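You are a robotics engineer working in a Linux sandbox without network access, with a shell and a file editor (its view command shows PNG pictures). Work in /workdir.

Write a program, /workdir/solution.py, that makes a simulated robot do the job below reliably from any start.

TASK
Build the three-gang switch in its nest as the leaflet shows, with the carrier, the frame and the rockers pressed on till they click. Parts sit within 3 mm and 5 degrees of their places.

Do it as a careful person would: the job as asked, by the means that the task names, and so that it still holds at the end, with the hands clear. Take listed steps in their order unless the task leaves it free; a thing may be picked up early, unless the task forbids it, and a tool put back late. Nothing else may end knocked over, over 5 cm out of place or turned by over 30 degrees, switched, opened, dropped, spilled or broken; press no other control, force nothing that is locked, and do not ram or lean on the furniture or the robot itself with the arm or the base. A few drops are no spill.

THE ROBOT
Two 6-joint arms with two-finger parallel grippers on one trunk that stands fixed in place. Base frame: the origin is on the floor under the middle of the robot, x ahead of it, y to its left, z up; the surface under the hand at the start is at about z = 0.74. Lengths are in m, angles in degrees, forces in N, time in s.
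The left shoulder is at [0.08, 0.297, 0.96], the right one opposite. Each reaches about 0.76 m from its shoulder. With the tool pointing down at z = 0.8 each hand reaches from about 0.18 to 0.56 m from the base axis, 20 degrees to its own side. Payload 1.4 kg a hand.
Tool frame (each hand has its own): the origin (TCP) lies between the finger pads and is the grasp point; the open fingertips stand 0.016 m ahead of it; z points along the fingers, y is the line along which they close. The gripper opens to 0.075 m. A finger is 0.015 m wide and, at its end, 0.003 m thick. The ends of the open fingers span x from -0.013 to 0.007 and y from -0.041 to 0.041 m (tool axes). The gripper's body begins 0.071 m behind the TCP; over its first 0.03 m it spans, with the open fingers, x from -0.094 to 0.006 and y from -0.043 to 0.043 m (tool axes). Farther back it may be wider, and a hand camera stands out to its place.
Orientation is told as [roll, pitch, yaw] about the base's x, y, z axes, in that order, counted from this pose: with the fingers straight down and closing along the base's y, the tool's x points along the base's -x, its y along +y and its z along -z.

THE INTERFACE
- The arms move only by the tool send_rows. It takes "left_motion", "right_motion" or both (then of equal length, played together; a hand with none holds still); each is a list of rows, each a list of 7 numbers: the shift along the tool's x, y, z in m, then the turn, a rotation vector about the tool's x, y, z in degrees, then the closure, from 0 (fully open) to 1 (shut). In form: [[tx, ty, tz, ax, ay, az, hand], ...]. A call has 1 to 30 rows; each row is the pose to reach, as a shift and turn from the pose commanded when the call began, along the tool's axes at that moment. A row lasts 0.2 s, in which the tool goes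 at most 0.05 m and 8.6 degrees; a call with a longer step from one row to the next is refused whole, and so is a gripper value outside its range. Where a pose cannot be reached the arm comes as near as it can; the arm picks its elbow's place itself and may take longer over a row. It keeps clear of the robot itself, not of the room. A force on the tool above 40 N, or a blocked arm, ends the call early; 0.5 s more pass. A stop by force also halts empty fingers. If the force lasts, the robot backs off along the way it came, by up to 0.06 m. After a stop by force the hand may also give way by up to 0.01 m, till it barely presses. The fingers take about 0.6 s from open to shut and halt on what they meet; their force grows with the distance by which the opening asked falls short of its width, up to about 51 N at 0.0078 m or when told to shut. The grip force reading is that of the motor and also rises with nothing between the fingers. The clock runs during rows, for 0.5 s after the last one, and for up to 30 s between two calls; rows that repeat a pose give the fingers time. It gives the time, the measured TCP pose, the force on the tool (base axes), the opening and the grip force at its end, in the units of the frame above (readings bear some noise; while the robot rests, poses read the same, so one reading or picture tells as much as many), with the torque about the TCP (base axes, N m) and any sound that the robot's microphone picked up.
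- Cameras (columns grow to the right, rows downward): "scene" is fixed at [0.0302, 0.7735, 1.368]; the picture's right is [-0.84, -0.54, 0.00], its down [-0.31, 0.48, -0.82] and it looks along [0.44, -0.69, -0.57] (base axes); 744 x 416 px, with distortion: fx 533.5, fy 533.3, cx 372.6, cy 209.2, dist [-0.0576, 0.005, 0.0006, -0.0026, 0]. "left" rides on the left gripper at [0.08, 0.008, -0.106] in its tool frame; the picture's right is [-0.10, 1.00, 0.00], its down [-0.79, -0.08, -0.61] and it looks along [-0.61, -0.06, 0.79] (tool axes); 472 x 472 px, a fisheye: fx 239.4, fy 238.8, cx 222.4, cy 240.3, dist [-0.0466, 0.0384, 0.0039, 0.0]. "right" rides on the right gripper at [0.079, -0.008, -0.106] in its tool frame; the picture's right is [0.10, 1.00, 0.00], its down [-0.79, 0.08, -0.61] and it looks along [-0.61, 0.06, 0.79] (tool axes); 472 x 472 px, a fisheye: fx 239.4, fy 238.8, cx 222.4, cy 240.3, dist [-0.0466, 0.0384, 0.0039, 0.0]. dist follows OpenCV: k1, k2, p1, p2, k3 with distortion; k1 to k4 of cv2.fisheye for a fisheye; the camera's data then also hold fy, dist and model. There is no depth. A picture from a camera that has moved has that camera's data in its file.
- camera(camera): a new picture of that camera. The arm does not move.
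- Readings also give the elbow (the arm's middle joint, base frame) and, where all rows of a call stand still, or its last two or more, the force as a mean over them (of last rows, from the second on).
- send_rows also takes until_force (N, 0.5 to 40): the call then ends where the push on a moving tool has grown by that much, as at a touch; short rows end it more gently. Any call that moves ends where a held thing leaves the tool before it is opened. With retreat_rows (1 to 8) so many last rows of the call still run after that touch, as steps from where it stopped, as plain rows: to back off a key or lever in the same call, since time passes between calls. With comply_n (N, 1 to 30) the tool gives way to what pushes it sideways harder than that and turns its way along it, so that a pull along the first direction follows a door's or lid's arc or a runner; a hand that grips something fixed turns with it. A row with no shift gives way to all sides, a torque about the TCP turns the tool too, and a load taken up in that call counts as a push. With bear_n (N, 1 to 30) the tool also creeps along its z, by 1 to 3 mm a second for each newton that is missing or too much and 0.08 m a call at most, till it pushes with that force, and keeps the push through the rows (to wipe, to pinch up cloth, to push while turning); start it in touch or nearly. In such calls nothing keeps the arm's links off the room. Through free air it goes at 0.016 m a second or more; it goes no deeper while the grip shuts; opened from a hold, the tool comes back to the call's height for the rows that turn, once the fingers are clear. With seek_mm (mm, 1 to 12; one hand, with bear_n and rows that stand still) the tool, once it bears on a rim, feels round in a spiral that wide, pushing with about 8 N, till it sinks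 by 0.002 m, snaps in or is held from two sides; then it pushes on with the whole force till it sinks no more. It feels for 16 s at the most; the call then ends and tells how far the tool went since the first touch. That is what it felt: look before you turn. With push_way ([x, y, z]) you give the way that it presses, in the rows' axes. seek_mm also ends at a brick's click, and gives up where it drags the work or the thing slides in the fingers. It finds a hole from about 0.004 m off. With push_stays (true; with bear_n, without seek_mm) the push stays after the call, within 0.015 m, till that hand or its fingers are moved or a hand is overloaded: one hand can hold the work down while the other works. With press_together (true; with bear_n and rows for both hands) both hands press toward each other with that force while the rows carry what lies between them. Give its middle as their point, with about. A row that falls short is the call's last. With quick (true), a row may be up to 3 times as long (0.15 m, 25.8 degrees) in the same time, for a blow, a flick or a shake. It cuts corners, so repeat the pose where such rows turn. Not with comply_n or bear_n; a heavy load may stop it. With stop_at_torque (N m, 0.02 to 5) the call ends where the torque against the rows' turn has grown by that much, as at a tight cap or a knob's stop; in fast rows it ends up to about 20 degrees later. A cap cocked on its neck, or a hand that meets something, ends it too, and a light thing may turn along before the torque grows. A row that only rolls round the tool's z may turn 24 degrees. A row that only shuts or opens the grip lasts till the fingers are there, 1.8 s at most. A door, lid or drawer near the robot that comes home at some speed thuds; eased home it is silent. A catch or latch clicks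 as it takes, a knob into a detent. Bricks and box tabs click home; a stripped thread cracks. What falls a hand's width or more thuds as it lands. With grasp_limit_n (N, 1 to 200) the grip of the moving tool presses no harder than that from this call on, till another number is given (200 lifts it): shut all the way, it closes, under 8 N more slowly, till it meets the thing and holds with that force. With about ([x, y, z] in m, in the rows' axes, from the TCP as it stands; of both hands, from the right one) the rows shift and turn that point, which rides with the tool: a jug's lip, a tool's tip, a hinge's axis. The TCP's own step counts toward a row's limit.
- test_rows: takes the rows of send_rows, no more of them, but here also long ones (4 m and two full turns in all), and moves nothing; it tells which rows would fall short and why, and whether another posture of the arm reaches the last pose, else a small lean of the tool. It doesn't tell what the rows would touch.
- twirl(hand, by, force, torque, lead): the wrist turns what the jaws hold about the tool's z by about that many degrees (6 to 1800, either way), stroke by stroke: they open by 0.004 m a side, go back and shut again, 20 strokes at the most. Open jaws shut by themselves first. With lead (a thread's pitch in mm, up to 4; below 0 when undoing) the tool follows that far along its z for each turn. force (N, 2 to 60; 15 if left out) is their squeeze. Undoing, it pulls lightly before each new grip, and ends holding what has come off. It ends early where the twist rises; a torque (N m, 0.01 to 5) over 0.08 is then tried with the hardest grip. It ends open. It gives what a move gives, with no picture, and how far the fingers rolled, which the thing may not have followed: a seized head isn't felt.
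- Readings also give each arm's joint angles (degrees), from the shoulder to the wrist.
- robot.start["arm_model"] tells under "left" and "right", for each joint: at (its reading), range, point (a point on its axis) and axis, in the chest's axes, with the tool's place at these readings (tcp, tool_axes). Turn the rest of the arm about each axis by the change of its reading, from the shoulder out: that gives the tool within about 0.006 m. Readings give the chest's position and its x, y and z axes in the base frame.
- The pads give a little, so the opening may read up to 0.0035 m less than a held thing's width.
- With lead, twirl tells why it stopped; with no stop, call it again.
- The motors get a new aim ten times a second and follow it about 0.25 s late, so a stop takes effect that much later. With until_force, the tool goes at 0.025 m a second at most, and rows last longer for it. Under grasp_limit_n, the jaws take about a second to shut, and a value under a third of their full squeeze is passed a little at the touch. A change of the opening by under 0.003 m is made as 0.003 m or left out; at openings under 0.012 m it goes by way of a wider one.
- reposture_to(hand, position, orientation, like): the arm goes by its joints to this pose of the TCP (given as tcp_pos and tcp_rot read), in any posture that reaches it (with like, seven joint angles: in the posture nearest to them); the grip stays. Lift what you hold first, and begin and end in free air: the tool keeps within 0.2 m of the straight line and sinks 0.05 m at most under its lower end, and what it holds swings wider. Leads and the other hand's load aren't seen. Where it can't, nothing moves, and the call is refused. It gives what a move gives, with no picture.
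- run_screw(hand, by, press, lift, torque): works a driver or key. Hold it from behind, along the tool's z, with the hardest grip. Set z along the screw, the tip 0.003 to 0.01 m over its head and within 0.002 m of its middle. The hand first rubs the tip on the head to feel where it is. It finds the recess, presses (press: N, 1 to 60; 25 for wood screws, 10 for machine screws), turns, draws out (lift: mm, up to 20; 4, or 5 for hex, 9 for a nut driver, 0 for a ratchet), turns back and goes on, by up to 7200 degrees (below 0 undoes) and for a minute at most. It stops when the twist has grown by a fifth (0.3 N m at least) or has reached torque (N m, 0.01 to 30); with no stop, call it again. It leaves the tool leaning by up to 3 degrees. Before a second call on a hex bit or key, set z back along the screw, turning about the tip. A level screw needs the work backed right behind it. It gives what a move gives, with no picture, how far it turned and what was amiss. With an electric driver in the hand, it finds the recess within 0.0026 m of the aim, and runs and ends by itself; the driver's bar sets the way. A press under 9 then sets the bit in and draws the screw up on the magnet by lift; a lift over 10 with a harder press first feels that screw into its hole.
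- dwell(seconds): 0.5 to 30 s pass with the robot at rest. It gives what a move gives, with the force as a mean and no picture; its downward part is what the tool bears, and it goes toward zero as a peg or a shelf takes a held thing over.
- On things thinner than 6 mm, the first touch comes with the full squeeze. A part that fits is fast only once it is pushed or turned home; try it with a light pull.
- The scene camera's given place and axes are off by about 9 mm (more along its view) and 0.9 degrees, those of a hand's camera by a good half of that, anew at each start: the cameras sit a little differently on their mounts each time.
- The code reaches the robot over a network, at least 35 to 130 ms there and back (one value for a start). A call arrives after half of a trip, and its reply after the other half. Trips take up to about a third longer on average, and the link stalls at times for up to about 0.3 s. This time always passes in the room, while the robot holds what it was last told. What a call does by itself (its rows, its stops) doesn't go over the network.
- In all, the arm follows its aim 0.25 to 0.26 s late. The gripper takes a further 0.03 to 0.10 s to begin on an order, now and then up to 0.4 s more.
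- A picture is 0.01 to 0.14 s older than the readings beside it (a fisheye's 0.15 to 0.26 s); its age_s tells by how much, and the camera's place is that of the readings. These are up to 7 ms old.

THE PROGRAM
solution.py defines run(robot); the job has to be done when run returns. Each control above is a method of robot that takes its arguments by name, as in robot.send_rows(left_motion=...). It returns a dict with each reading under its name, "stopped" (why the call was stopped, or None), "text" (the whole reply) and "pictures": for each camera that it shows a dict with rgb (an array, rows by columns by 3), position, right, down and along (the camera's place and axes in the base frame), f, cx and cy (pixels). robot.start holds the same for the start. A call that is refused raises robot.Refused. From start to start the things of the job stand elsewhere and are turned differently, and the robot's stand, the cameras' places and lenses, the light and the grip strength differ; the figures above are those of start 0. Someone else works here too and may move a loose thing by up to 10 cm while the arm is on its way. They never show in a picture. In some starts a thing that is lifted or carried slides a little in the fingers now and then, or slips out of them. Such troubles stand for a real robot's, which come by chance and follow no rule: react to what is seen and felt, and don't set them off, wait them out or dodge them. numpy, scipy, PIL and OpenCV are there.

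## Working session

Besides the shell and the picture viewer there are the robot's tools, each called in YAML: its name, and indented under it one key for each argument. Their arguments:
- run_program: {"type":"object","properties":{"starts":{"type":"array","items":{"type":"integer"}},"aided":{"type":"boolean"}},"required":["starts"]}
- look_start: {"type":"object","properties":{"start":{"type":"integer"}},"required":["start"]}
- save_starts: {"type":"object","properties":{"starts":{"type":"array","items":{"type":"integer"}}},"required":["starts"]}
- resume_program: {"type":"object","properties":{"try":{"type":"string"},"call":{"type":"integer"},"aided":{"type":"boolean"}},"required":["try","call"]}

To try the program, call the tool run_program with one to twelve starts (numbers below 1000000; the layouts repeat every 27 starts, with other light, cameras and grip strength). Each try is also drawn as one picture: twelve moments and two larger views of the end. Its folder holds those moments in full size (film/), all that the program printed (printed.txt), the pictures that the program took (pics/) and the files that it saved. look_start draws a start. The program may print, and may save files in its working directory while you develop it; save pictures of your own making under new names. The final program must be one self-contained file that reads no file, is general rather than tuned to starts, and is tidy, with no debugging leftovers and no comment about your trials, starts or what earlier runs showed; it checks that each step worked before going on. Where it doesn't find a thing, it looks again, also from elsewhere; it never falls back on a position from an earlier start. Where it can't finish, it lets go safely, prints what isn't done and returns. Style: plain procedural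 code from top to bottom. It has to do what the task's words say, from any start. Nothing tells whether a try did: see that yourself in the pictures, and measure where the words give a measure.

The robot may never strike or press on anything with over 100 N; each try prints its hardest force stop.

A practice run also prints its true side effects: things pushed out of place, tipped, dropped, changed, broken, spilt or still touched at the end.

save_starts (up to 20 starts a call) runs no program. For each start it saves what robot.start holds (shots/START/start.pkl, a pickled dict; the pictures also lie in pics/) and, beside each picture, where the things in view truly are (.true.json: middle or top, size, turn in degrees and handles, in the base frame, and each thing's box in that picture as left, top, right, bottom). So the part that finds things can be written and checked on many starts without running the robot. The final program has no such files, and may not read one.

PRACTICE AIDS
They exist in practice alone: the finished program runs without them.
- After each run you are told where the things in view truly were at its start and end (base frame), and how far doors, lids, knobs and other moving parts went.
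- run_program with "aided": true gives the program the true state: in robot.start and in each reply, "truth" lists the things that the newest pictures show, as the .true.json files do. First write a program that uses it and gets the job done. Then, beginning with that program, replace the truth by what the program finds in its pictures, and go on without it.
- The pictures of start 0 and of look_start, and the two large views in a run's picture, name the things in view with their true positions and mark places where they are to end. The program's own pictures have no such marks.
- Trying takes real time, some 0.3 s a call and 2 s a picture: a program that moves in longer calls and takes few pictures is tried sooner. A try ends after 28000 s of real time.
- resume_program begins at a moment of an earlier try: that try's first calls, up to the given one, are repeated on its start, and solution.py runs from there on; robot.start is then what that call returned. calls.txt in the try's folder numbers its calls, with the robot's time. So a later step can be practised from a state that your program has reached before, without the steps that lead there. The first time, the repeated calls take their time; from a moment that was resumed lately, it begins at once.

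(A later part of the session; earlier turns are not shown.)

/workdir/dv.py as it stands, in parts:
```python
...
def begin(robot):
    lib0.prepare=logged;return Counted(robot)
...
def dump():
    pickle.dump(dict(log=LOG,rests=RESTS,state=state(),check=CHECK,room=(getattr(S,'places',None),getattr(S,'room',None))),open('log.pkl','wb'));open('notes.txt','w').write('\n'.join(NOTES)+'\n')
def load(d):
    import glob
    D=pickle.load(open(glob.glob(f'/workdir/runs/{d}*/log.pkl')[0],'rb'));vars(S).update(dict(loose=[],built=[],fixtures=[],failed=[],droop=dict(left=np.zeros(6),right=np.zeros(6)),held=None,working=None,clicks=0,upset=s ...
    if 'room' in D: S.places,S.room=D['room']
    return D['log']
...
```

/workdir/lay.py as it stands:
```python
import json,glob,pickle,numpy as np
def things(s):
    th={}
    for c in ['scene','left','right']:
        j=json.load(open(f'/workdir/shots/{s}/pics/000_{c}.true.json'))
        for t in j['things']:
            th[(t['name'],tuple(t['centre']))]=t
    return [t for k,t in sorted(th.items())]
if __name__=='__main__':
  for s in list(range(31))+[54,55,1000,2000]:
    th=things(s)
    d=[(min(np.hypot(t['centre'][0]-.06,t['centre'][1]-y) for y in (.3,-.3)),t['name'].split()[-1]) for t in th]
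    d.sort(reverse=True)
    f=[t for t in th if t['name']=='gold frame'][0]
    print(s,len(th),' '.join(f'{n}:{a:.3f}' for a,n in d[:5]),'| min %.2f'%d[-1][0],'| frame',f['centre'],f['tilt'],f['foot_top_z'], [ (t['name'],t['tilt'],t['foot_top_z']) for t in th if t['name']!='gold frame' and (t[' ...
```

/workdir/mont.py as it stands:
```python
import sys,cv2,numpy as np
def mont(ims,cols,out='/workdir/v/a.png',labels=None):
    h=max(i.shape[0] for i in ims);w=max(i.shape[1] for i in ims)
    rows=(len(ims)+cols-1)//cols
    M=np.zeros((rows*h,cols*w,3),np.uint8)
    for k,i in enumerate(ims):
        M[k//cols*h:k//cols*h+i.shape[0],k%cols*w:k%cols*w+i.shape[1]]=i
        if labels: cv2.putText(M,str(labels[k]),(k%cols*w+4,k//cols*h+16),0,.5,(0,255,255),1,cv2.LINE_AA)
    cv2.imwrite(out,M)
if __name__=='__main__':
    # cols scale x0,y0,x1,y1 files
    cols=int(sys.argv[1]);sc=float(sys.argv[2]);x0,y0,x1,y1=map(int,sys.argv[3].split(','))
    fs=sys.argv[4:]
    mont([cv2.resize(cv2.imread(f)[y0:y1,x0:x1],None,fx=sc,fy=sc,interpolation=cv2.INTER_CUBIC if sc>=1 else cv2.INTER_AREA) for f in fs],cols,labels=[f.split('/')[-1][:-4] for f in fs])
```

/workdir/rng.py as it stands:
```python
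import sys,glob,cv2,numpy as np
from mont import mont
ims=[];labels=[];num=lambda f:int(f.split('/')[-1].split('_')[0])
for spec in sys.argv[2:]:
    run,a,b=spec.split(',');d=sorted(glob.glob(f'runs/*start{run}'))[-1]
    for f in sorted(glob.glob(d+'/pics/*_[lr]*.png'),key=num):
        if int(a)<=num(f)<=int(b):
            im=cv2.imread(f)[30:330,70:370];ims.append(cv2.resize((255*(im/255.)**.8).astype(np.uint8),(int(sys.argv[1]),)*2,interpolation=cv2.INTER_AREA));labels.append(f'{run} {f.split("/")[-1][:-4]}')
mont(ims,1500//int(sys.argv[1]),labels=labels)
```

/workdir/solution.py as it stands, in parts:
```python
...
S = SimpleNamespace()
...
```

View /workdir/v/a.png

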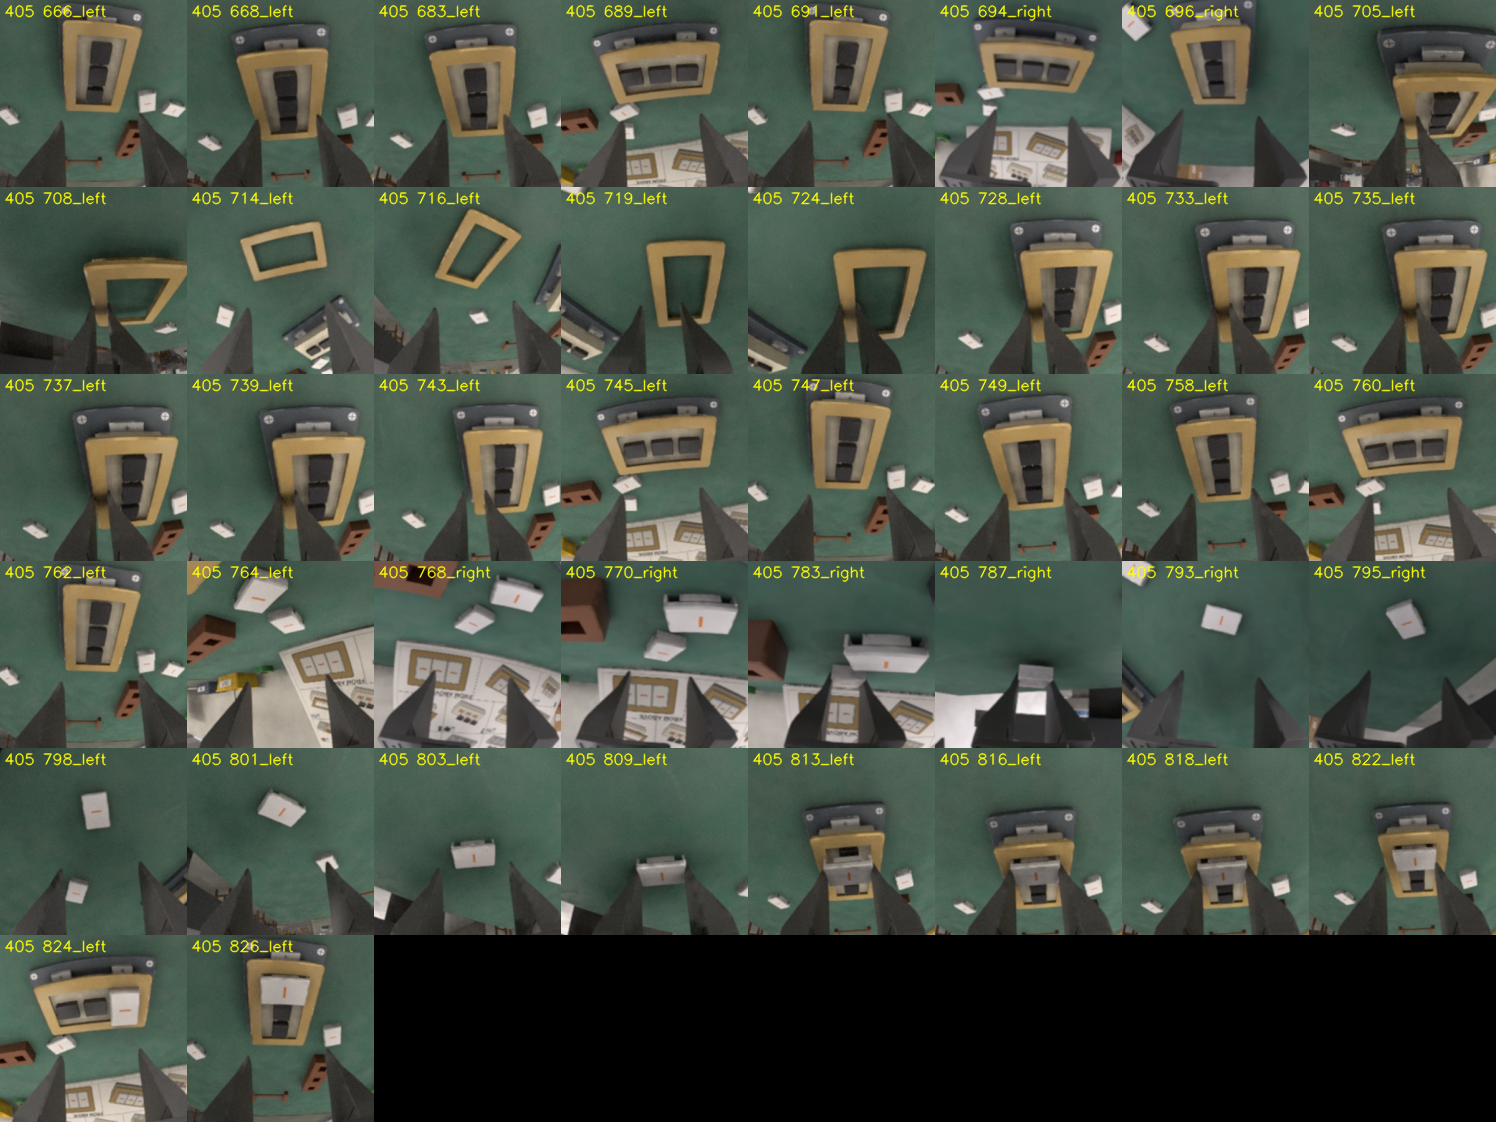

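run_program:
  starts: [408,409,410,411,412,413,414,415]
  aided: false

```text
start 408: the program ran to its end; ended at 1828 s after 735 calls; force stops 0; side effects: none; picture: runs/060_start408/film.png
truly, at the start (base frame, m): common bar middle [0.637, 0.178, 0.749], turned 55.0 degrees; neon lamp block middle [0.401, 0.364, 0.749], turned -104.0 degrees; screw terminal middle [0.701, 0.189, 0.749], turned -71.0 degrees; seesaw contact middle [0.28, 0.157, 0.749], turned -72.0 degrees; plunger toggle middle [0.402, 0.053, 0.753], turned -6.0 degrees; screw terminal middle [0.588, 0.18, 0.749], turned -103.0 degrees; seesaw contact middle [0.29, 0.272, 0.749], turned 16.0 degrees; plunger toggle middle [0.398, 0.174, 0.753], turned -80.0 degrees; screw terminal middle [0.646, 0.113, 0.749], turned -33.0 degrees; seesaw contact middle [0.507, 0.266, 0.749], turned 78.0 degrees; plunger toggle middle [0.552, -0.019, 0.753], turned -6.0 degrees; toggle carrier middle [0.674, 0.531, 0.749], turned -62.0 degrees; gold frame middle [0.545, -0.348, 0.751], turned 162.0 degrees; white rocker middle [0.697, -0.122, 0.746], turned 105.0 degrees; white rocker middle [0.335, -0.108, 0.746], turned -124.0 degrees; white rocker middle [0.511, -0.364, 0.746], turned -160.0 degrees
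truly, at the end (base frame, m): toggle carrier middle [0.518, 0.13, 0.769], turned -90.0 degrees; gold frame middle [0.518, 0.13, 0.779], turned -90.0 degrees; white rocker middle [0.518, 0.16, 0.786], turned 91.0 degrees; white rocker middle [0.518, 0.13, 0.786], turned -88.0 degrees; white rocker middle [0.518, 0.1, 0.786], turned 90.0 degrees; frame rest middle [0.508, -0.22, 0.747], turned -90.0 degrees; stripper plate middle [0.393, -0.82, 0.746], turned -93.0 degrees; guide pillar middle [0.568, -0.76, 0.801], turned -90.0 degrees; switch housing middle [0.518, 0.13, 0.757], turned -90.0 degrees
The switch is built.

start 409: the program ran to its end; ended at 1595 s after 654 calls; force stops 0; side effects: none; picture: runs/060_start409/film.png
truly, at the start (base frame, m): common bar middle [0.449, 0.249, 0.749], turned 148.0 degrees; neon lamp block middle [0.636, 0.212, 0.749], turned 53.0 degrees; screw terminal middle [0.51, -0.217, 0.749], turned 179.0 degrees; seesaw contact middle [0.684, 0.173, 0.749], turned -12.0 degrees; plunger toggle middle [0.685, -0.286, 0.753], turned -141.0 degrees; screw terminal middle [0.339, 0.274, 0.749], turned 77.0 degrees; seesaw contact middle [0.453, 0.192, 0.749], turned 129.0 degrees; plunger toggle middle [0.701, -0.24, 0.753], turned 26.0 degrees; screw terminal middle [0.685, 0.209, 0.749], turned -57.0 degrees; seesaw contact middle [0.406, 0.128, 0.749], turned 93.0 degrees; plunger toggle middle [0.446, -0.129, 0.753], turned -16.0 degrees; toggle carrier middle [0.553, 0.289, 0.749], turned 69.0 degrees; gold frame middle [0.293, -0.22, 0.744], turned 39.0 degrees; white rocker middle [0.375, 0.054, 0.746], turned 119.0 degrees; white rocker middle [0.584, 0.159, 0.746], turned 61.0 degrees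; white rocker middle [0.324, -0.02, 0.746], turned 35.0 degrees
truly, at the end (base frame, m): toggle carrier middle [0.518, 0.03, 0.769], turned -90.0 degrees; gold frame middle [0.518, 0.03, 0.779], turned 90.0 degrees; white rocker middle [0.518, 0.0, 0.786], turned 92.0 degrees; white rocker middle [0.518, 0.06, 0.786], turned 91.0 degrees; white rocker middle [0.518, 0.03, 0.786], turned -87.0 degrees; frame rest middle [0.508, -0.32, 0.747], turned -90.0 degrees
The switch is built.

start 410: the program ran to its end; ended at 1668 s after 682 calls; force stops 0; side effects: none; picture: runs/060_start410/film.png
truly, at the start (base frame, m): common bar middle [0.626, 0.14, 0.749], turned -74.0 degrees; neon lamp block middle [0.416, 0.201, 0.749], turned -175.0 degrees; screw terminal middle [0.702, 0.143, 0.749], turned 141.0 degrees; seesaw contact middle [0.527, 0.245, 0.749], turned 101.0 degrees; plunger toggle middle [0.607, -0.371, 0.753], turned 168.0 degrees; screw terminal middle [0.648, 0.229, 0.749], turned -110.0 degrees; seesaw contact middle [0.49, 0.324, 0.749], turned -153.0 degrees; plunger toggle middle [0.709, -0.172, 0.753], turned 140.0 degrees; screw terminal middle [0.483, 0.53, 0.749], turned 138.0 degrees; seesaw contact middle [0.353, 0.303, 0.749], turned 84.0 degrees; plunger toggle middle [0.679, 0.002, 0.753], turned 76.0 degrees; toggle carrier middle [0.616, 0.386, 0.749], turned -138.0 degrees; gold frame middle [0.357, -0.08, 0.751], turned -81.0 degrees; white rocker middle [0.623, 0.058, 0.746], turned 1.0 degrees; white rocker middle [0.322, 0.104, 0.746], turned 69.0 degrees; white rocker middle [0.377, -0.069, 0.746], turned 151.0 degrees
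truly, at the end (base frame, m): toggle carrier middle [0.518, 0.08, 0.769], turned 91.0 degrees; gold frame middle [0.518, 0.08, 0.779], turned -89.0 degrees; white rocker middle [0.517, 0.11, 0.786], turned -87.0 degrees; white rocker middle [0.518, 0.08, 0.786], turned 90.0 degrees; white rocker middle [0.518, 0.05, 0.786], turned 91.0 degrees; frame rest middle [0.508, -0.27, 0.747], turned -90.0 degrees
The switch is built.

start 411: the program ran to its end; ended at 1416 s after 568 calls; force stops 0; side effects: none; picture: runs/060_start411/film.png
truly, at the start (base frame, m): common bar middle [0.324, 0.401, 0.749], turned -30.0 degrees; neon lamp block middle [0.516, 0.197, 0.749], turned -120.0 degrees; screw terminal middle [0.452, 0.324, 0.749], turned -139.0 degrees; seesaw contact middle [0.452, -0.038, 0.749], turned 174.0 degrees; plunger toggle middle [0.53, -0.05, 0.753], turned 41.0 degrees; screw terminal middle [0.344, 0.133, 0.749], turned 170.0 degrees; seesaw contact middle [0.521, 0.255, 0.749], turned 124.0 degrees; plunger toggle middle [0.658, -0.251, 0.753], turned 87.0 degrees; screw terminal middle [0.602, 0.172, 0.749], turned 112.0 degrees; seesaw contact middle [0.477, 0.193, 0.749], turned 68.0 degrees; plunger toggle middle [0.466, -0.118, 0.753], turned 109.0 degrees; toggle carrier middle [0.48, 0.489, 0.749], turned 155.0 degrees; gold frame middle [0.342, 0.035, 0.75], turned -22.0 degrees; white rocker middle [0.353, -0.101, 0.746], turned 128.0 degrees; white rocker middle [0.432, -0.375, 0.746], turned 55.0 degrees; white rocker middle [0.345, 0.028, 0.746], turned 107.0 degrees
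truly, at the end (base frame, m): toggle carrier middle [0.518, 0.08, 0.769], turned 90.0 degrees; gold frame middle [0.518, 0.08, 0.779], turned -90.0 degrees; white rocker middle [0.518, 0.08, 0.786], turned 90.0 degrees; white rocker middle [0.518, 0.05, 0.786], turned 90.0 degrees; white rocker middle [0.518, 0.11, 0.786], turned 90.0 degrees; frame rest middle [0.508, -0.27, 0.747], turned -90.0 degrees
The switch is built.

start 412: the program ran to its end; ended at 1631 s after 648 calls; force stops 0; side effects: none; picture: runs/060_start412/film.png
truly, at the start (base frame, m): common bar middle [0.541, -0.176, 0.749], turned 13.0 degrees; neon lamp block middle [0.518, 0.325, 0.749], turned -22.0 degrees; screw terminal middle [0.568, 0.084, 0.749], turned 122.0 degrees; seesaw contact middle [0.487, 0.363, 0.749], turned 57.0 degrees; plunger toggle middle [0.348, -0.039, 0.753], turned 118.0 degrees; screw terminal middle [0.6, 0.28, 0.749], turned -100.0 degrees; seesaw contact middle [0.512, 0.208, 0.749], turned 93.0 degrees; plunger toggle middle [0.731, -0.028, 0.753], turned 124.0 degrees; screw terminal middle [0.669, 0.154, 0.749], turned -42.0 degrees; seesaw contact middle [0.602, 0.238, 0.749], turned -146.0 degrees; plunger toggle middle [0.395, -0.016, 0.753], turned 38.0 degrees; toggle carrier middle [0.521, 0.45, 0.749], turned -20.0 degrees; gold frame middle [0.56, -0.274, 0.744], turned -128.0 degrees; white rocker middle [0.475, -0.114, 0.746], turned 173.0 degrees; white rocker middle [0.434, 0.063, 0.746], turned -49.0 degrees; white rocker middle [0.494, 0.116, 0.746], turned 8.0 degrees
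truly, at the end (base frame, m): common bar middle [0.586, -0.02, 0.763], turned 90.0 degrees; screw terminal middle [0.55, -0.05, 0.763], turned 90.0 degrees; seesaw contact middle [0.568, -0.02, 0.763], turned 90.0 degrees; plunger toggle middle [0.568, -0.05, 0.773], turned 90.0 degrees; screw terminal middle [0.551, -0.02, 0.763], turned -90.0 degrees; seesaw contact middle [0.568, -0.05, 0.763], turned -90.0 degrees; plunger toggle middle [0.737, -0.037, 0.748], turned 129.0 degrees; screw terminal middle [0.551, 0.01, 0.763], turned 90.0 degrees; seesaw contact middle [0.568, 0.01, 0.763], turned -90.0 degrees; plunger toggle middle [0.568, 0.01, 0.773], turned -90.0 degrees; toggle carrier middle [0.568, -0.02, 0.769], turned 90.0 degrees; gold frame middle [0.56, -0.274, 0.744], turned -128.0 degrees; white rocker middle [0.475, -0.114, 0.746], turned 173.0 degrees; white rocker middle [0.434, 0.063, 0.746], turned -49.0 degrees; white rocker middle [0.494, 0.116, 0.746], turned 8.0 degrees; frame rest middle [0.558, -0.37, 0.747], turned -90.0 degrees
Not built in: toggle 2, frame 1, rocker 1, rocker 2, rocker 3

start 413: the program ran to its end; ended at 1472 s after 606 calls; force stops 0; side effects: none; picture: runs/060_start413/film.png
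truly, at the start (base frame, m): common bar middle [0.362, 0.323, 0.749], turned -127.0 degrees; neon lamp block middle [0.417, 0.297, 0.749], turned 34.0 degrees; screw terminal middle [0.702, 0.43, 0.749], turned 164.0 degrees; seesaw contact middle [0.423, 0.0, 0.749], turned -149.0 degrees; plunger toggle middle [0.463, 0.109, 0.753], turned -147.0 degrees; screw terminal middle [0.583, 0.27, 0.749], turned 53.0 degrees; seesaw contact middle [0.394, 0.07, 0.749], turned 135.0 degrees; plunger toggle middle [0.637, 0.159, 0.753], turned -150.0 degrees; screw terminal middle [0.361, 0.124, 0.749], turned -28.0 degrees; seesaw contact middle [0.537, 0.342, 0.749], turned -136.0 degrees; plunger toggle middle [0.431, -0.051, 0.753], turned -128.0 degrees; toggle carrier middle [0.549, 0.424, 0.749], turned 6.0 degrees; gold frame middle [0.523, -0.302, 0.752], turned -169.0 degrees; white rocker middle [0.58, 0.189, 0.746], turned 82.0 degrees; white rocker middle [0.506, 0.236, 0.746], turned -158.0 degrees; white rocker middle [0.334, 0.08, 0.746], turned -110.0 degrees
truly, at the end (base frame, m): toggle carrier middle [0.518, 0.08, 0.769], turned -90.0 degrees; gold frame middle [0.518, 0.08, 0.779], turned -90.0 degrees; white rocker middle [0.518, 0.11, 0.786], turned 90.0 degrees; white rocker middle [0.518, 0.05, 0.786], turned 91.0 degrees; white rocker middle [0.518, 0.08, 0.786], turned -89.0 degrees; frame rest middle [0.427, -0.316, 0.747], turned -72.0 degrees
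The switch is built.

start 414: the program ran to its end; ended at 1686 s after 697 calls; force stops 0; side effects: none; picture: runs/060_start414/film.png
truly, at the start (base frame, m): common bar middle [0.51, 0.555, 0.749], turned 119.0 degrees; neon lamp block middle [0.639, 0.235, 0.749], turned 142.0 degrees; screw terminal middle [0.593, 0.112, 0.749], turned -104.0 degrees; seesaw contact middle [0.407, 0.085, 0.749], turned 99.0 degrees; plunger toggle middle [0.427, 0.181, 0.753], turned 172.0 degrees; screw terminal middle [0.45, 0.045, 0.749], turned 5.0 degrees; seesaw contact middle [0.363, 0.142, 0.749], turned -15.0 degrees; plunger toggle middle [0.502, -0.143, 0.753], turned -117.0 degrees; screw terminal middle [0.514, 0.352, 0.749], turned -156.0 degrees; seesaw contact middle [0.299, 0.214, 0.749], turned -106.0 degrees; plunger toggle middle [0.603, -0.188, 0.753], turned 110.0 degrees; toggle carrier middle [0.371, 0.387, 0.749], turned -65.0 degrees; gold frame middle [0.372, -0.108, 0.744], turned 64.0 degrees; white rocker middle [0.64, 0.297, 0.746], turned -151.0 degrees; white rocker middle [0.657, 0.139, 0.746], turned -85.0 degrees; white rocker middle [0.535, -0.038, 0.746], turned -136.0 degrees
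truly, at the end (base frame, m): toggle carrier middle [0.518, 0.13, 0.769], turned -90.0 degrees; gold frame middle [0.518, 0.13, 0.779], turned 90.0 degrees; white rocker middle [0.517, 0.1, 0.786], turned 92.0 degrees; white rocker middle [0.517, 0.161, 0.786], turned -91.0 degrees; white rocker middle [0.518, 0.13, 0.786], turned 90.0 degrees; frame rest middle [0.508, -0.22, 0.747], turned -90.0 degrees; switch housing middle [0.518, 0.13, 0.757], turned -90.0 degrees; stripper plate middle [0.393, -0.82, 0.746], turned -93.0 degrees; guide pillar middle [0.568, -0.76, 0.801], turned -90.0 degrees
The switch is built.

start 415: the program ran to its end; ended at 3269 s after 1389 calls; force stops 0; side effects: none; picture: runs/060_start415/film.png
truly, at the start (base frame, m): common bar middle [0.527, 0.095, 0.749], turned 73.0 degrees; neon lamp block middle [0.646, 0.279, 0.749], turned 164.0 degrees; screw terminal middle [0.588, 0.291, 0.749], turned -17.0 degrees; seesaw contact middle [0.351, -0.134, 0.749], turned 30.0 degrees; plunger toggle middle [0.376, -0.069, 0.753], turned 161.0 degrees; screw terminal middle [0.5, 0.261, 0.749], turned 109.0 degrees; seesaw contact middle [0.479, 0.042, 0.749], turned 30.0 degrees; plunger toggle middle [0.393, -0.257, 0.753], turned 139.0 degrees; screw terminal middle [0.597, 0.067, 0.749], turned 168.0 degrees; seesaw contact middle [0.385, 0.176, 0.749], turned -59.0 degrees; plunger toggle middle [0.539, -0.187, 0.753], turned 156.0 degrees; toggle carrier middle [0.663, 0.129, 0.749], turned -99.0 degrees; gold frame middle [0.559, -0.489, 0.752], turned -106.0 degrees; white rocker middle [0.682, -0.041, 0.746], turned -41.0 degrees; white rocker middle [0.609, -0.079, 0.746], turned 127.0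 degrees; white rocker middle [0.471, -0.255, 0.746], turned 69.0 degrees
truly, at the end (base frame, m): common bar middle [0.531, -0.074, 0.759], turned 90.0 degrees; neon lamp block middle [0.646, 0.279, 0.749], turned 164.0 degrees; screw terminal middle [0.588, 0.291, 0.749], turned -17.0 degrees; seesaw contact middle [0.351, -0.134, 0.749], turned 30.0 degrees; plunger toggle middle [0.376, -0.069, 0.753], turned 161.0 degrees; screw terminal middle [0.5, 0.261, 0.749], turned 109.0 degrees; seesaw contact middle [0.479, 0.042, 0.749], turned 30.0 degrees; plunger toggle middle [0.393, -0.257, 0.753], turned 139.0 degrees; screw terminal middle [0.597, 0.067, 0.749], turned 168.0 degrees; seesaw contact middle [0.385, 0.176, 0.749], turned -59.0 degrees; plunger toggle middle [0.539, -0.187, 0.753], turned 156.0 degrees; toggle carrier middle [0.663, 0.129, 0.749], turned -99.0 degrees; gold frame middle [0.559, -0.489, 0.752], turned -106.0 degrees; white rocker middle [0.682, -0.041, 0.746], turned -41.0 degrees; white rocker middle [0.609, -0.079, 0.746], turned 127.0 degrees; white rocker middle [0.471, -0.255, 0.746], turned 69.0 degrees
Not built in: bar 1, contact 1, contact 2, contact 3, terminal 1, terminal 2, terminal 3, lamp 1, carrier 1, toggle 1, toggle 2, toggle 3, frame 1, rocker 1, rocker 2, rocker 3
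```

```bash
cd /workdir; python rng.py 187 415,105,260
```

```text
(no output)
```

View /workdir/v/a.png

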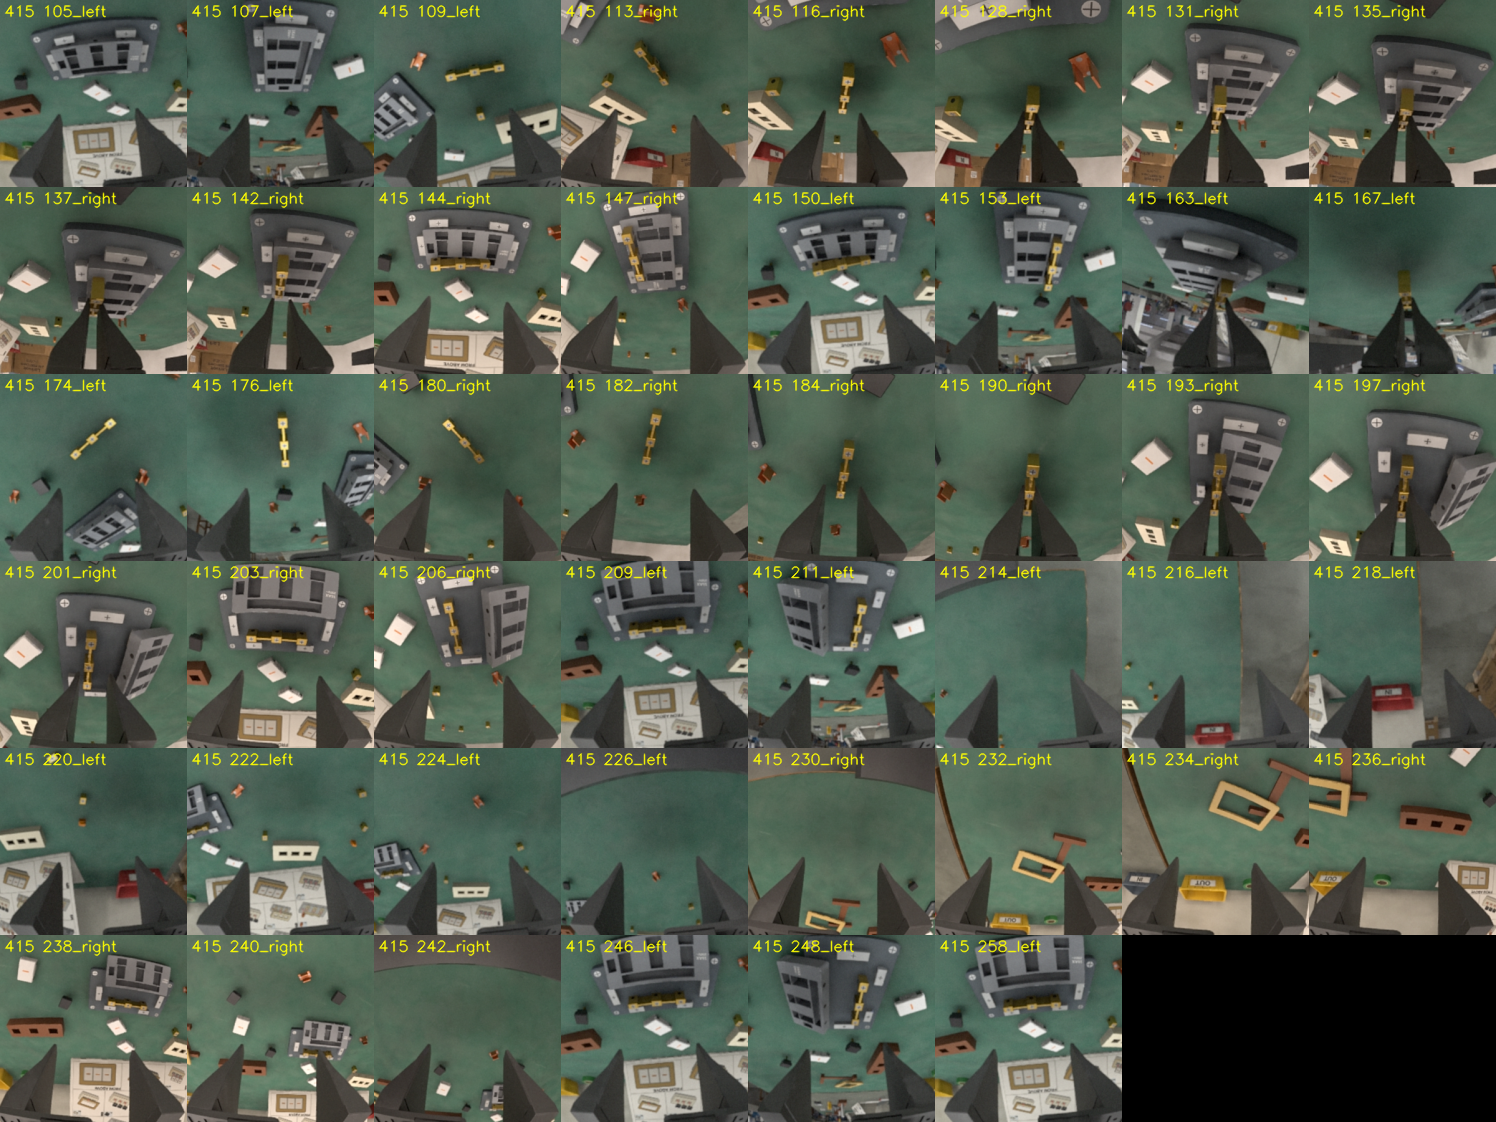

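View /workdir/runs/060_start413/film.png

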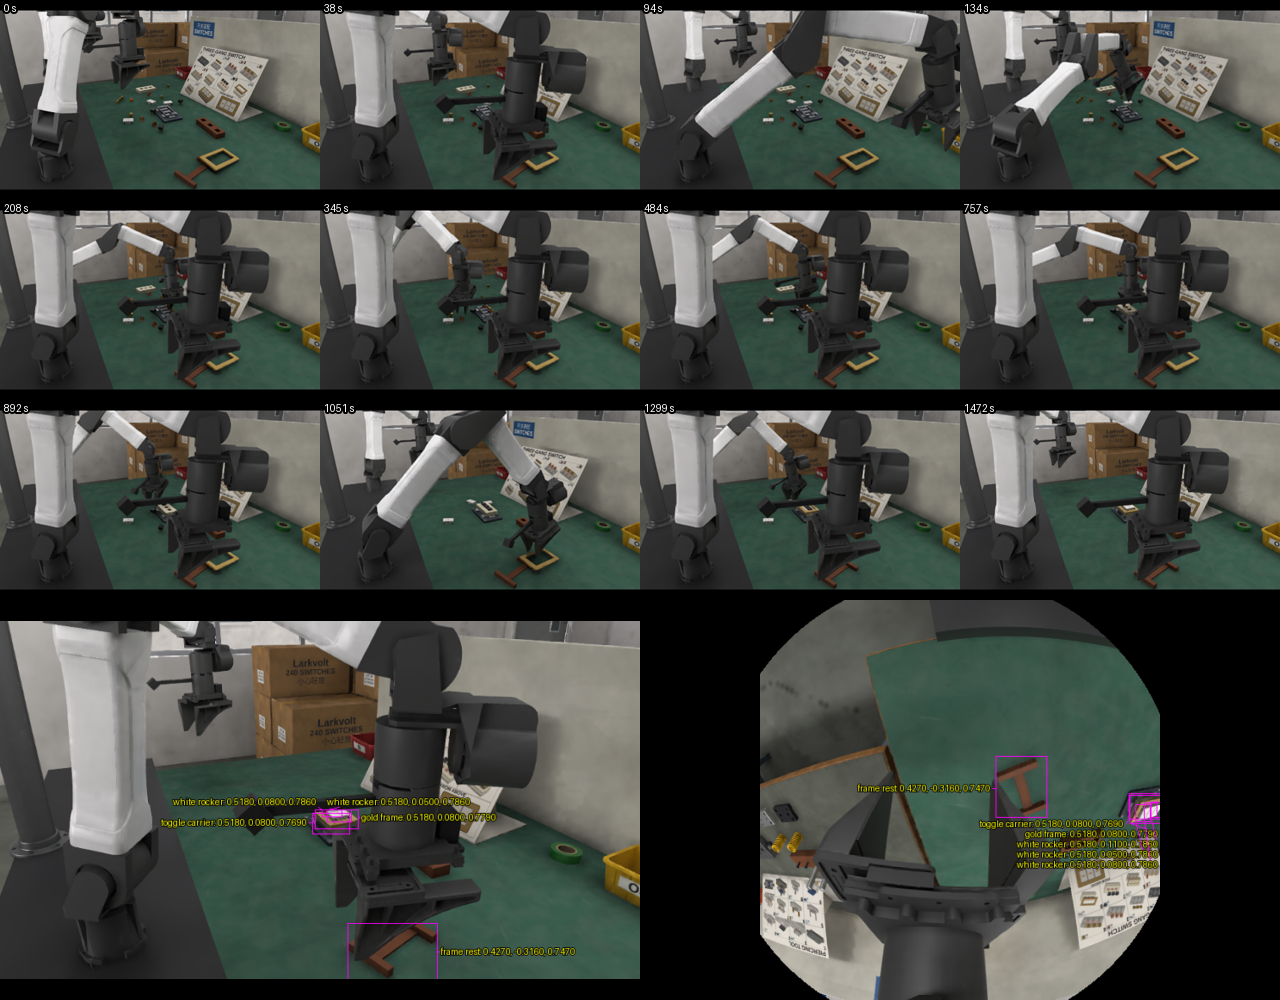

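```bash
cd /workdir; python - <<'EOF'
import json,glob
for f in glob.glob('shots/8/**/*.true.json',recursive=True):
    d=json.load(open(f));d=d if isinstance(d,list) else d.get('things',d)
    for t in d:
        if 'rest' in t['name']: print(f,t)
EOF
python rng.py 375 415,128,167
```

```text
(no output)
```

View /workdir/v/a.png

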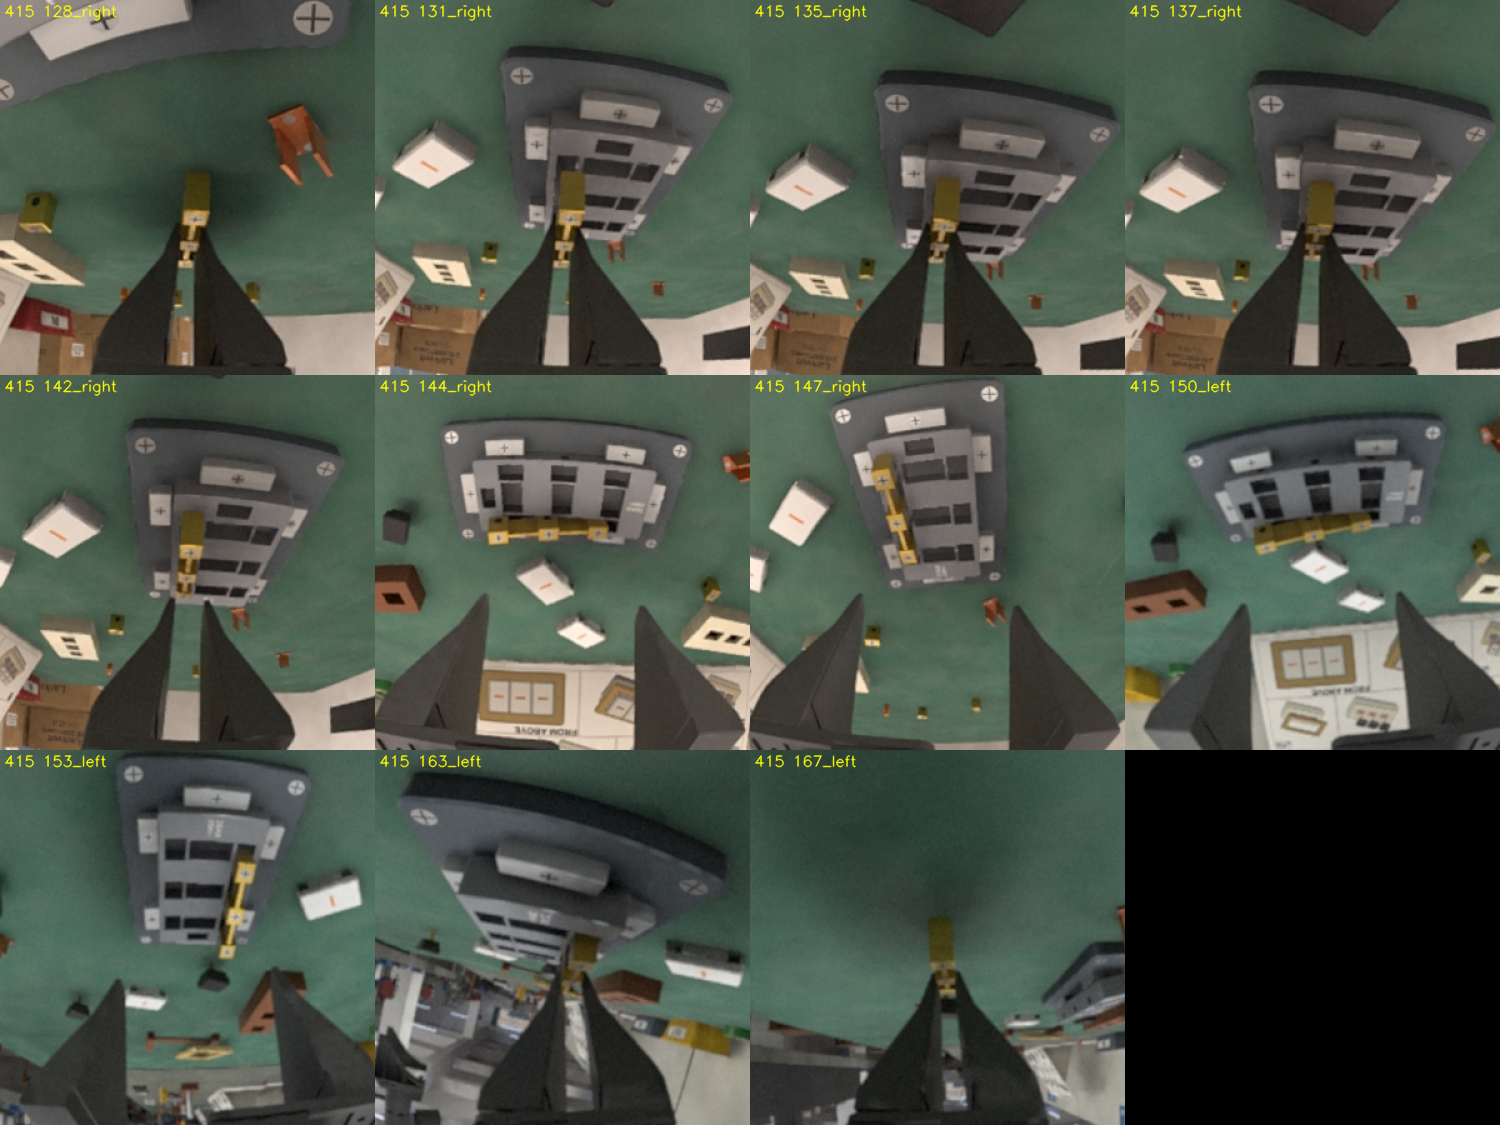

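```bash
cd /workdir; grep -l "frame rest" shots/8/* shots/8/*/* 2>/dev/null | head -3; grep -rh -A8 "frame rest" shots/8 --include=*.json | tr -d ' \n' | cut -c1-300; echo; python - <<'EOF'
import glob,json,numpy as np
num=lambda f:int(f.split('/')[-1].split('_')[0])
out=[]
for f in sorted(glob.glob('runs/060_start412/pics/*_[lr]*.json'),key=num):
    p=json.load(open(f))
    if np.hypot(p['position'][0]-.66,p['position'][1]+.05)<.13 and p['position'][2]<.86 and num(f)>380: out.append(num(f))
print(out)
EOF
tail -3 runs/060_start412/calls.txt; ls runs/060_start412/pics | tail -2
```

```text
[510, 514, 517, 527, 543, 545, 567, 569, 571, 573, 575, 577, 579, 588, 590, 622, 624, 651, 653, 655, 657, 659, 661, 664, 666, 668, 670, 672, 674, 676, 678, 680, 682, 684, 686, 688, 690, 692, 694, 696, 698, 701, 703, 705, 707]
646 1623.5 s send_rows
647 1630.2 s send_rows
648 1630.9 s send_rows
707_right.json
707_right.png
```

```bash
cd /workdir; python rng.py 250 412,505,582
```

```text
(no output)
```

View /workdir/v/a.png

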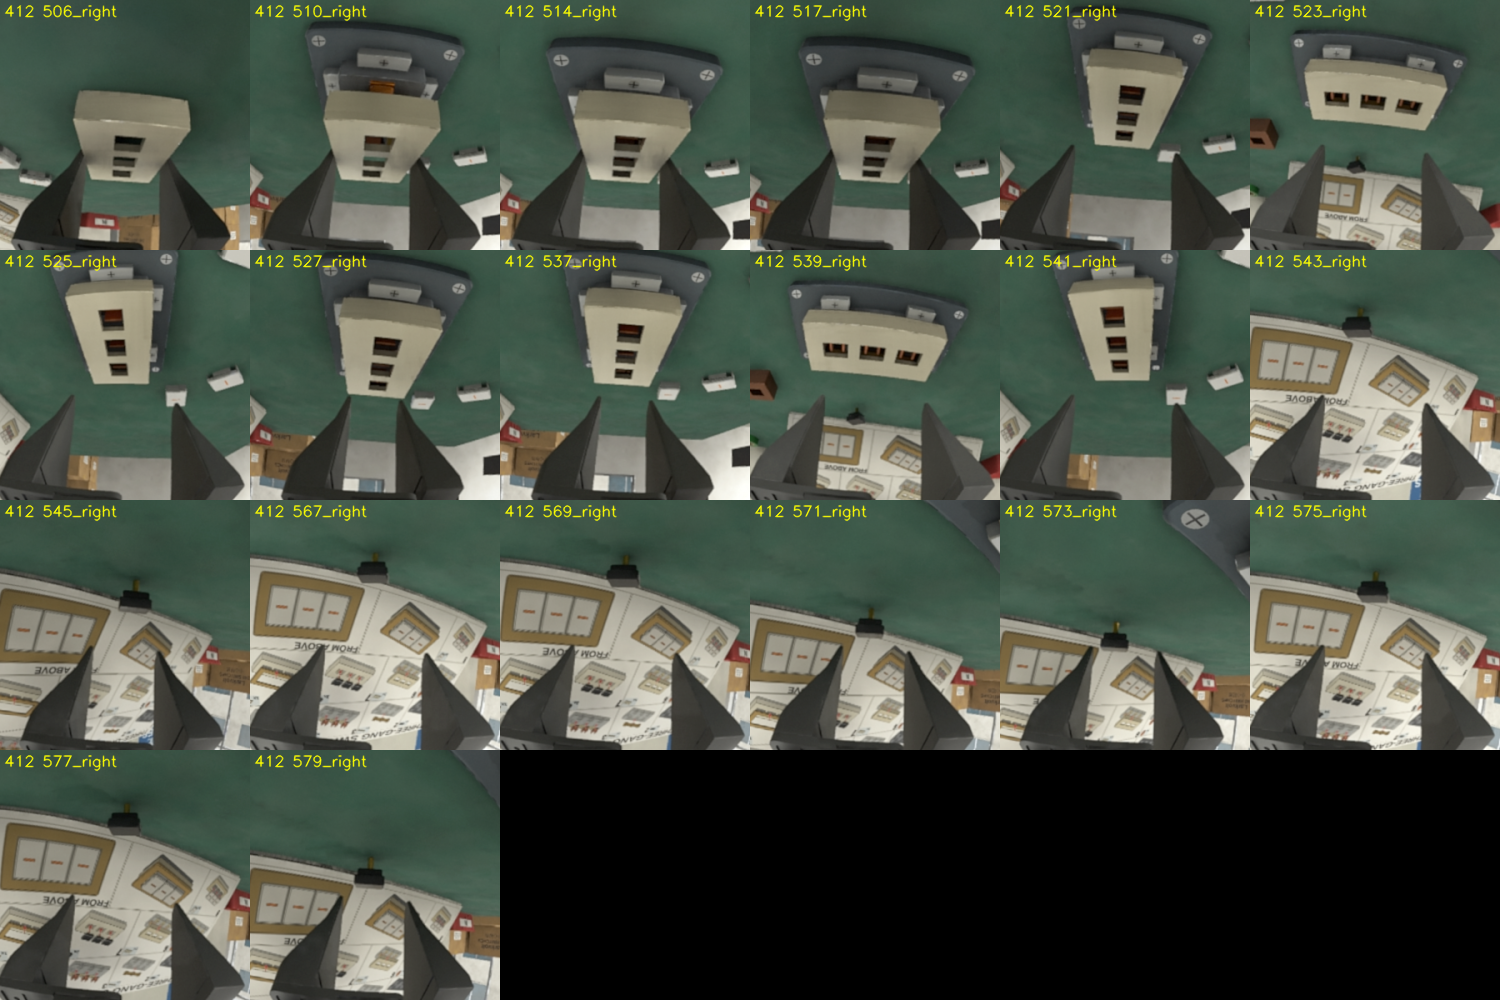

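```bash
cd /workdir; cat far_dev.py; cat t53.py; python - <<'EOF'
import glob,pickle
from lay import *
for s in (8,10): print([ (t['name'],t['centre'],t.get('yaw')) for t in things(s) if 'rest' in t['name'] or 'frame' in t['name']] if not isinstance(things(s),dict) else things(s).keys())
for f in glob.glob('runs/*/log.pkl'):
    s=int(f.split('start')[1].split('/')[0])
    if s%27==8 and s>100:
        D=pickle.load(open(f,'rb'))
        r=[(i,t['centre'],t['yaw']) for i,l in enumerate(D['log']) for t in l['truth'] or [] if 'frame rest' in t['name']]
        print(f,r[:1],r[-1:]);break
EOF
```

```text
import sys;sys.path.insert(0,'/workdir')
import dv,lib5
from lib5 import *
def run(robot):
  try:
    dv.QUIET[0]=True
    ALL=[(k,n) for k in FITS for n in (0,2,1)[:COUNTS[k]]]
    def build():
        for part in [p for p in S.loose if p.kind not in LARGE][:1]:
            kind=part.kind;S.built=ALL[:ALL.index((kind,0))];S.failed,S.detours=[],0
            others=[p for p in S.loose if p.kind==kind and p is not part]
            for p in others: S.loose=without(S.loose,p);S.fixtures.append(p)
            for k in range(8):
                plan=next_plan(kind,0)
                note("PLAN",kind,0,show_plan(plan))
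                if np.isinf(plan.cost): break
                S.detours+=plan.way!='seat'
                if plan.way=='drag': drag(plan)
                elif not take(plan): note_failure(plan)
                elif plan.way=='mat': lay_down(plan.hand,plan.place)
                else: set_aside(plan.hand);break
            checkpoint('done '+kind)
    lib5.build=build
    lib5.run(dv.begin(robot))
  finally: dv.dump()
from dv import *
from lib5 import *
import time
L=load('047_start190');S.loose=[];S.failed=[];S.detours=0;ALL=list(S.built)
at=eval(sys.argv[2]) if len(sys.argv)>2 else (.45,.3)
for kind in sys.argv[1].split(','):
  S.built=ALL[:[b[0] for b in ALL].index(kind)]
  for i,rest in enumerate(rests_of(kind)):
    if i==0: continue
    o=[];t=time.time()
    for yaw in (0,110,200):
        p=SimpleNamespace(kind=kind,pose=shift(*at,TABLE)@turn('z',yaw)@shift(*-centre_of(kind,rest)[:2])@rest,upright=False);S.loose=[p]
        pl=better(direct_plan(p,0),staging_plan(p,0))
        G=grips_of(kind).poses[pl.grip] if np.isfinite(pl.cost) else 0
        o.append('-' if np.isinf(pl.cost) else '%.0f%s%d%s'%(pl.cost,pl.hand[0],tilt_of(skewed(p,pl.skew)@G),'' if pl.way=='seat' else '>%d:%.2f'%(tilt_of(pl.place@G),pl.place[2,2])))
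    print(kind,r1(rest[2,:3],2),' '.join(o),'%.0fs'%(time.time()-t),flush=True)
[('gold frame', [0.523, -0.302, 0.752], -169.0)]
[('gold frame', [0.559, -0.489, 0.752], -106.0)]
runs/040_start116/log.pkl [] []
```

```bash
cd /workdir; grep -m1 "offer rest" runs/040_start116/notes.txt; cat > cap_dev.py <<'EOF'
import sys;sys.path.insert(0,'/workdir')
import dv,lib5
from lib4 import *
def run(robot):
  try:
    dv.QUIET[0]=True
    real=lib5.build_in
    def build_in(kind,number):
        if S.nest[0,3]<.55 and kind!='bar' or kind=='frame': return False
        return real(kind,number)
    rec=lib5.recover
    def recover(kind,number):
        if S.losses>1: raise SystemExit
        return rec(kind,number)
    lib5.build_in,lib5.recover=build_in,recover
    try: lib5.run(dv.begin(robot))
    except SystemExit: print('cut')
  finally: dv.dump()
EOF
cp cap_dev.py solution.py
```

```text
82/35 offer rest [0.39, -0.334] 0.69 0.84
```

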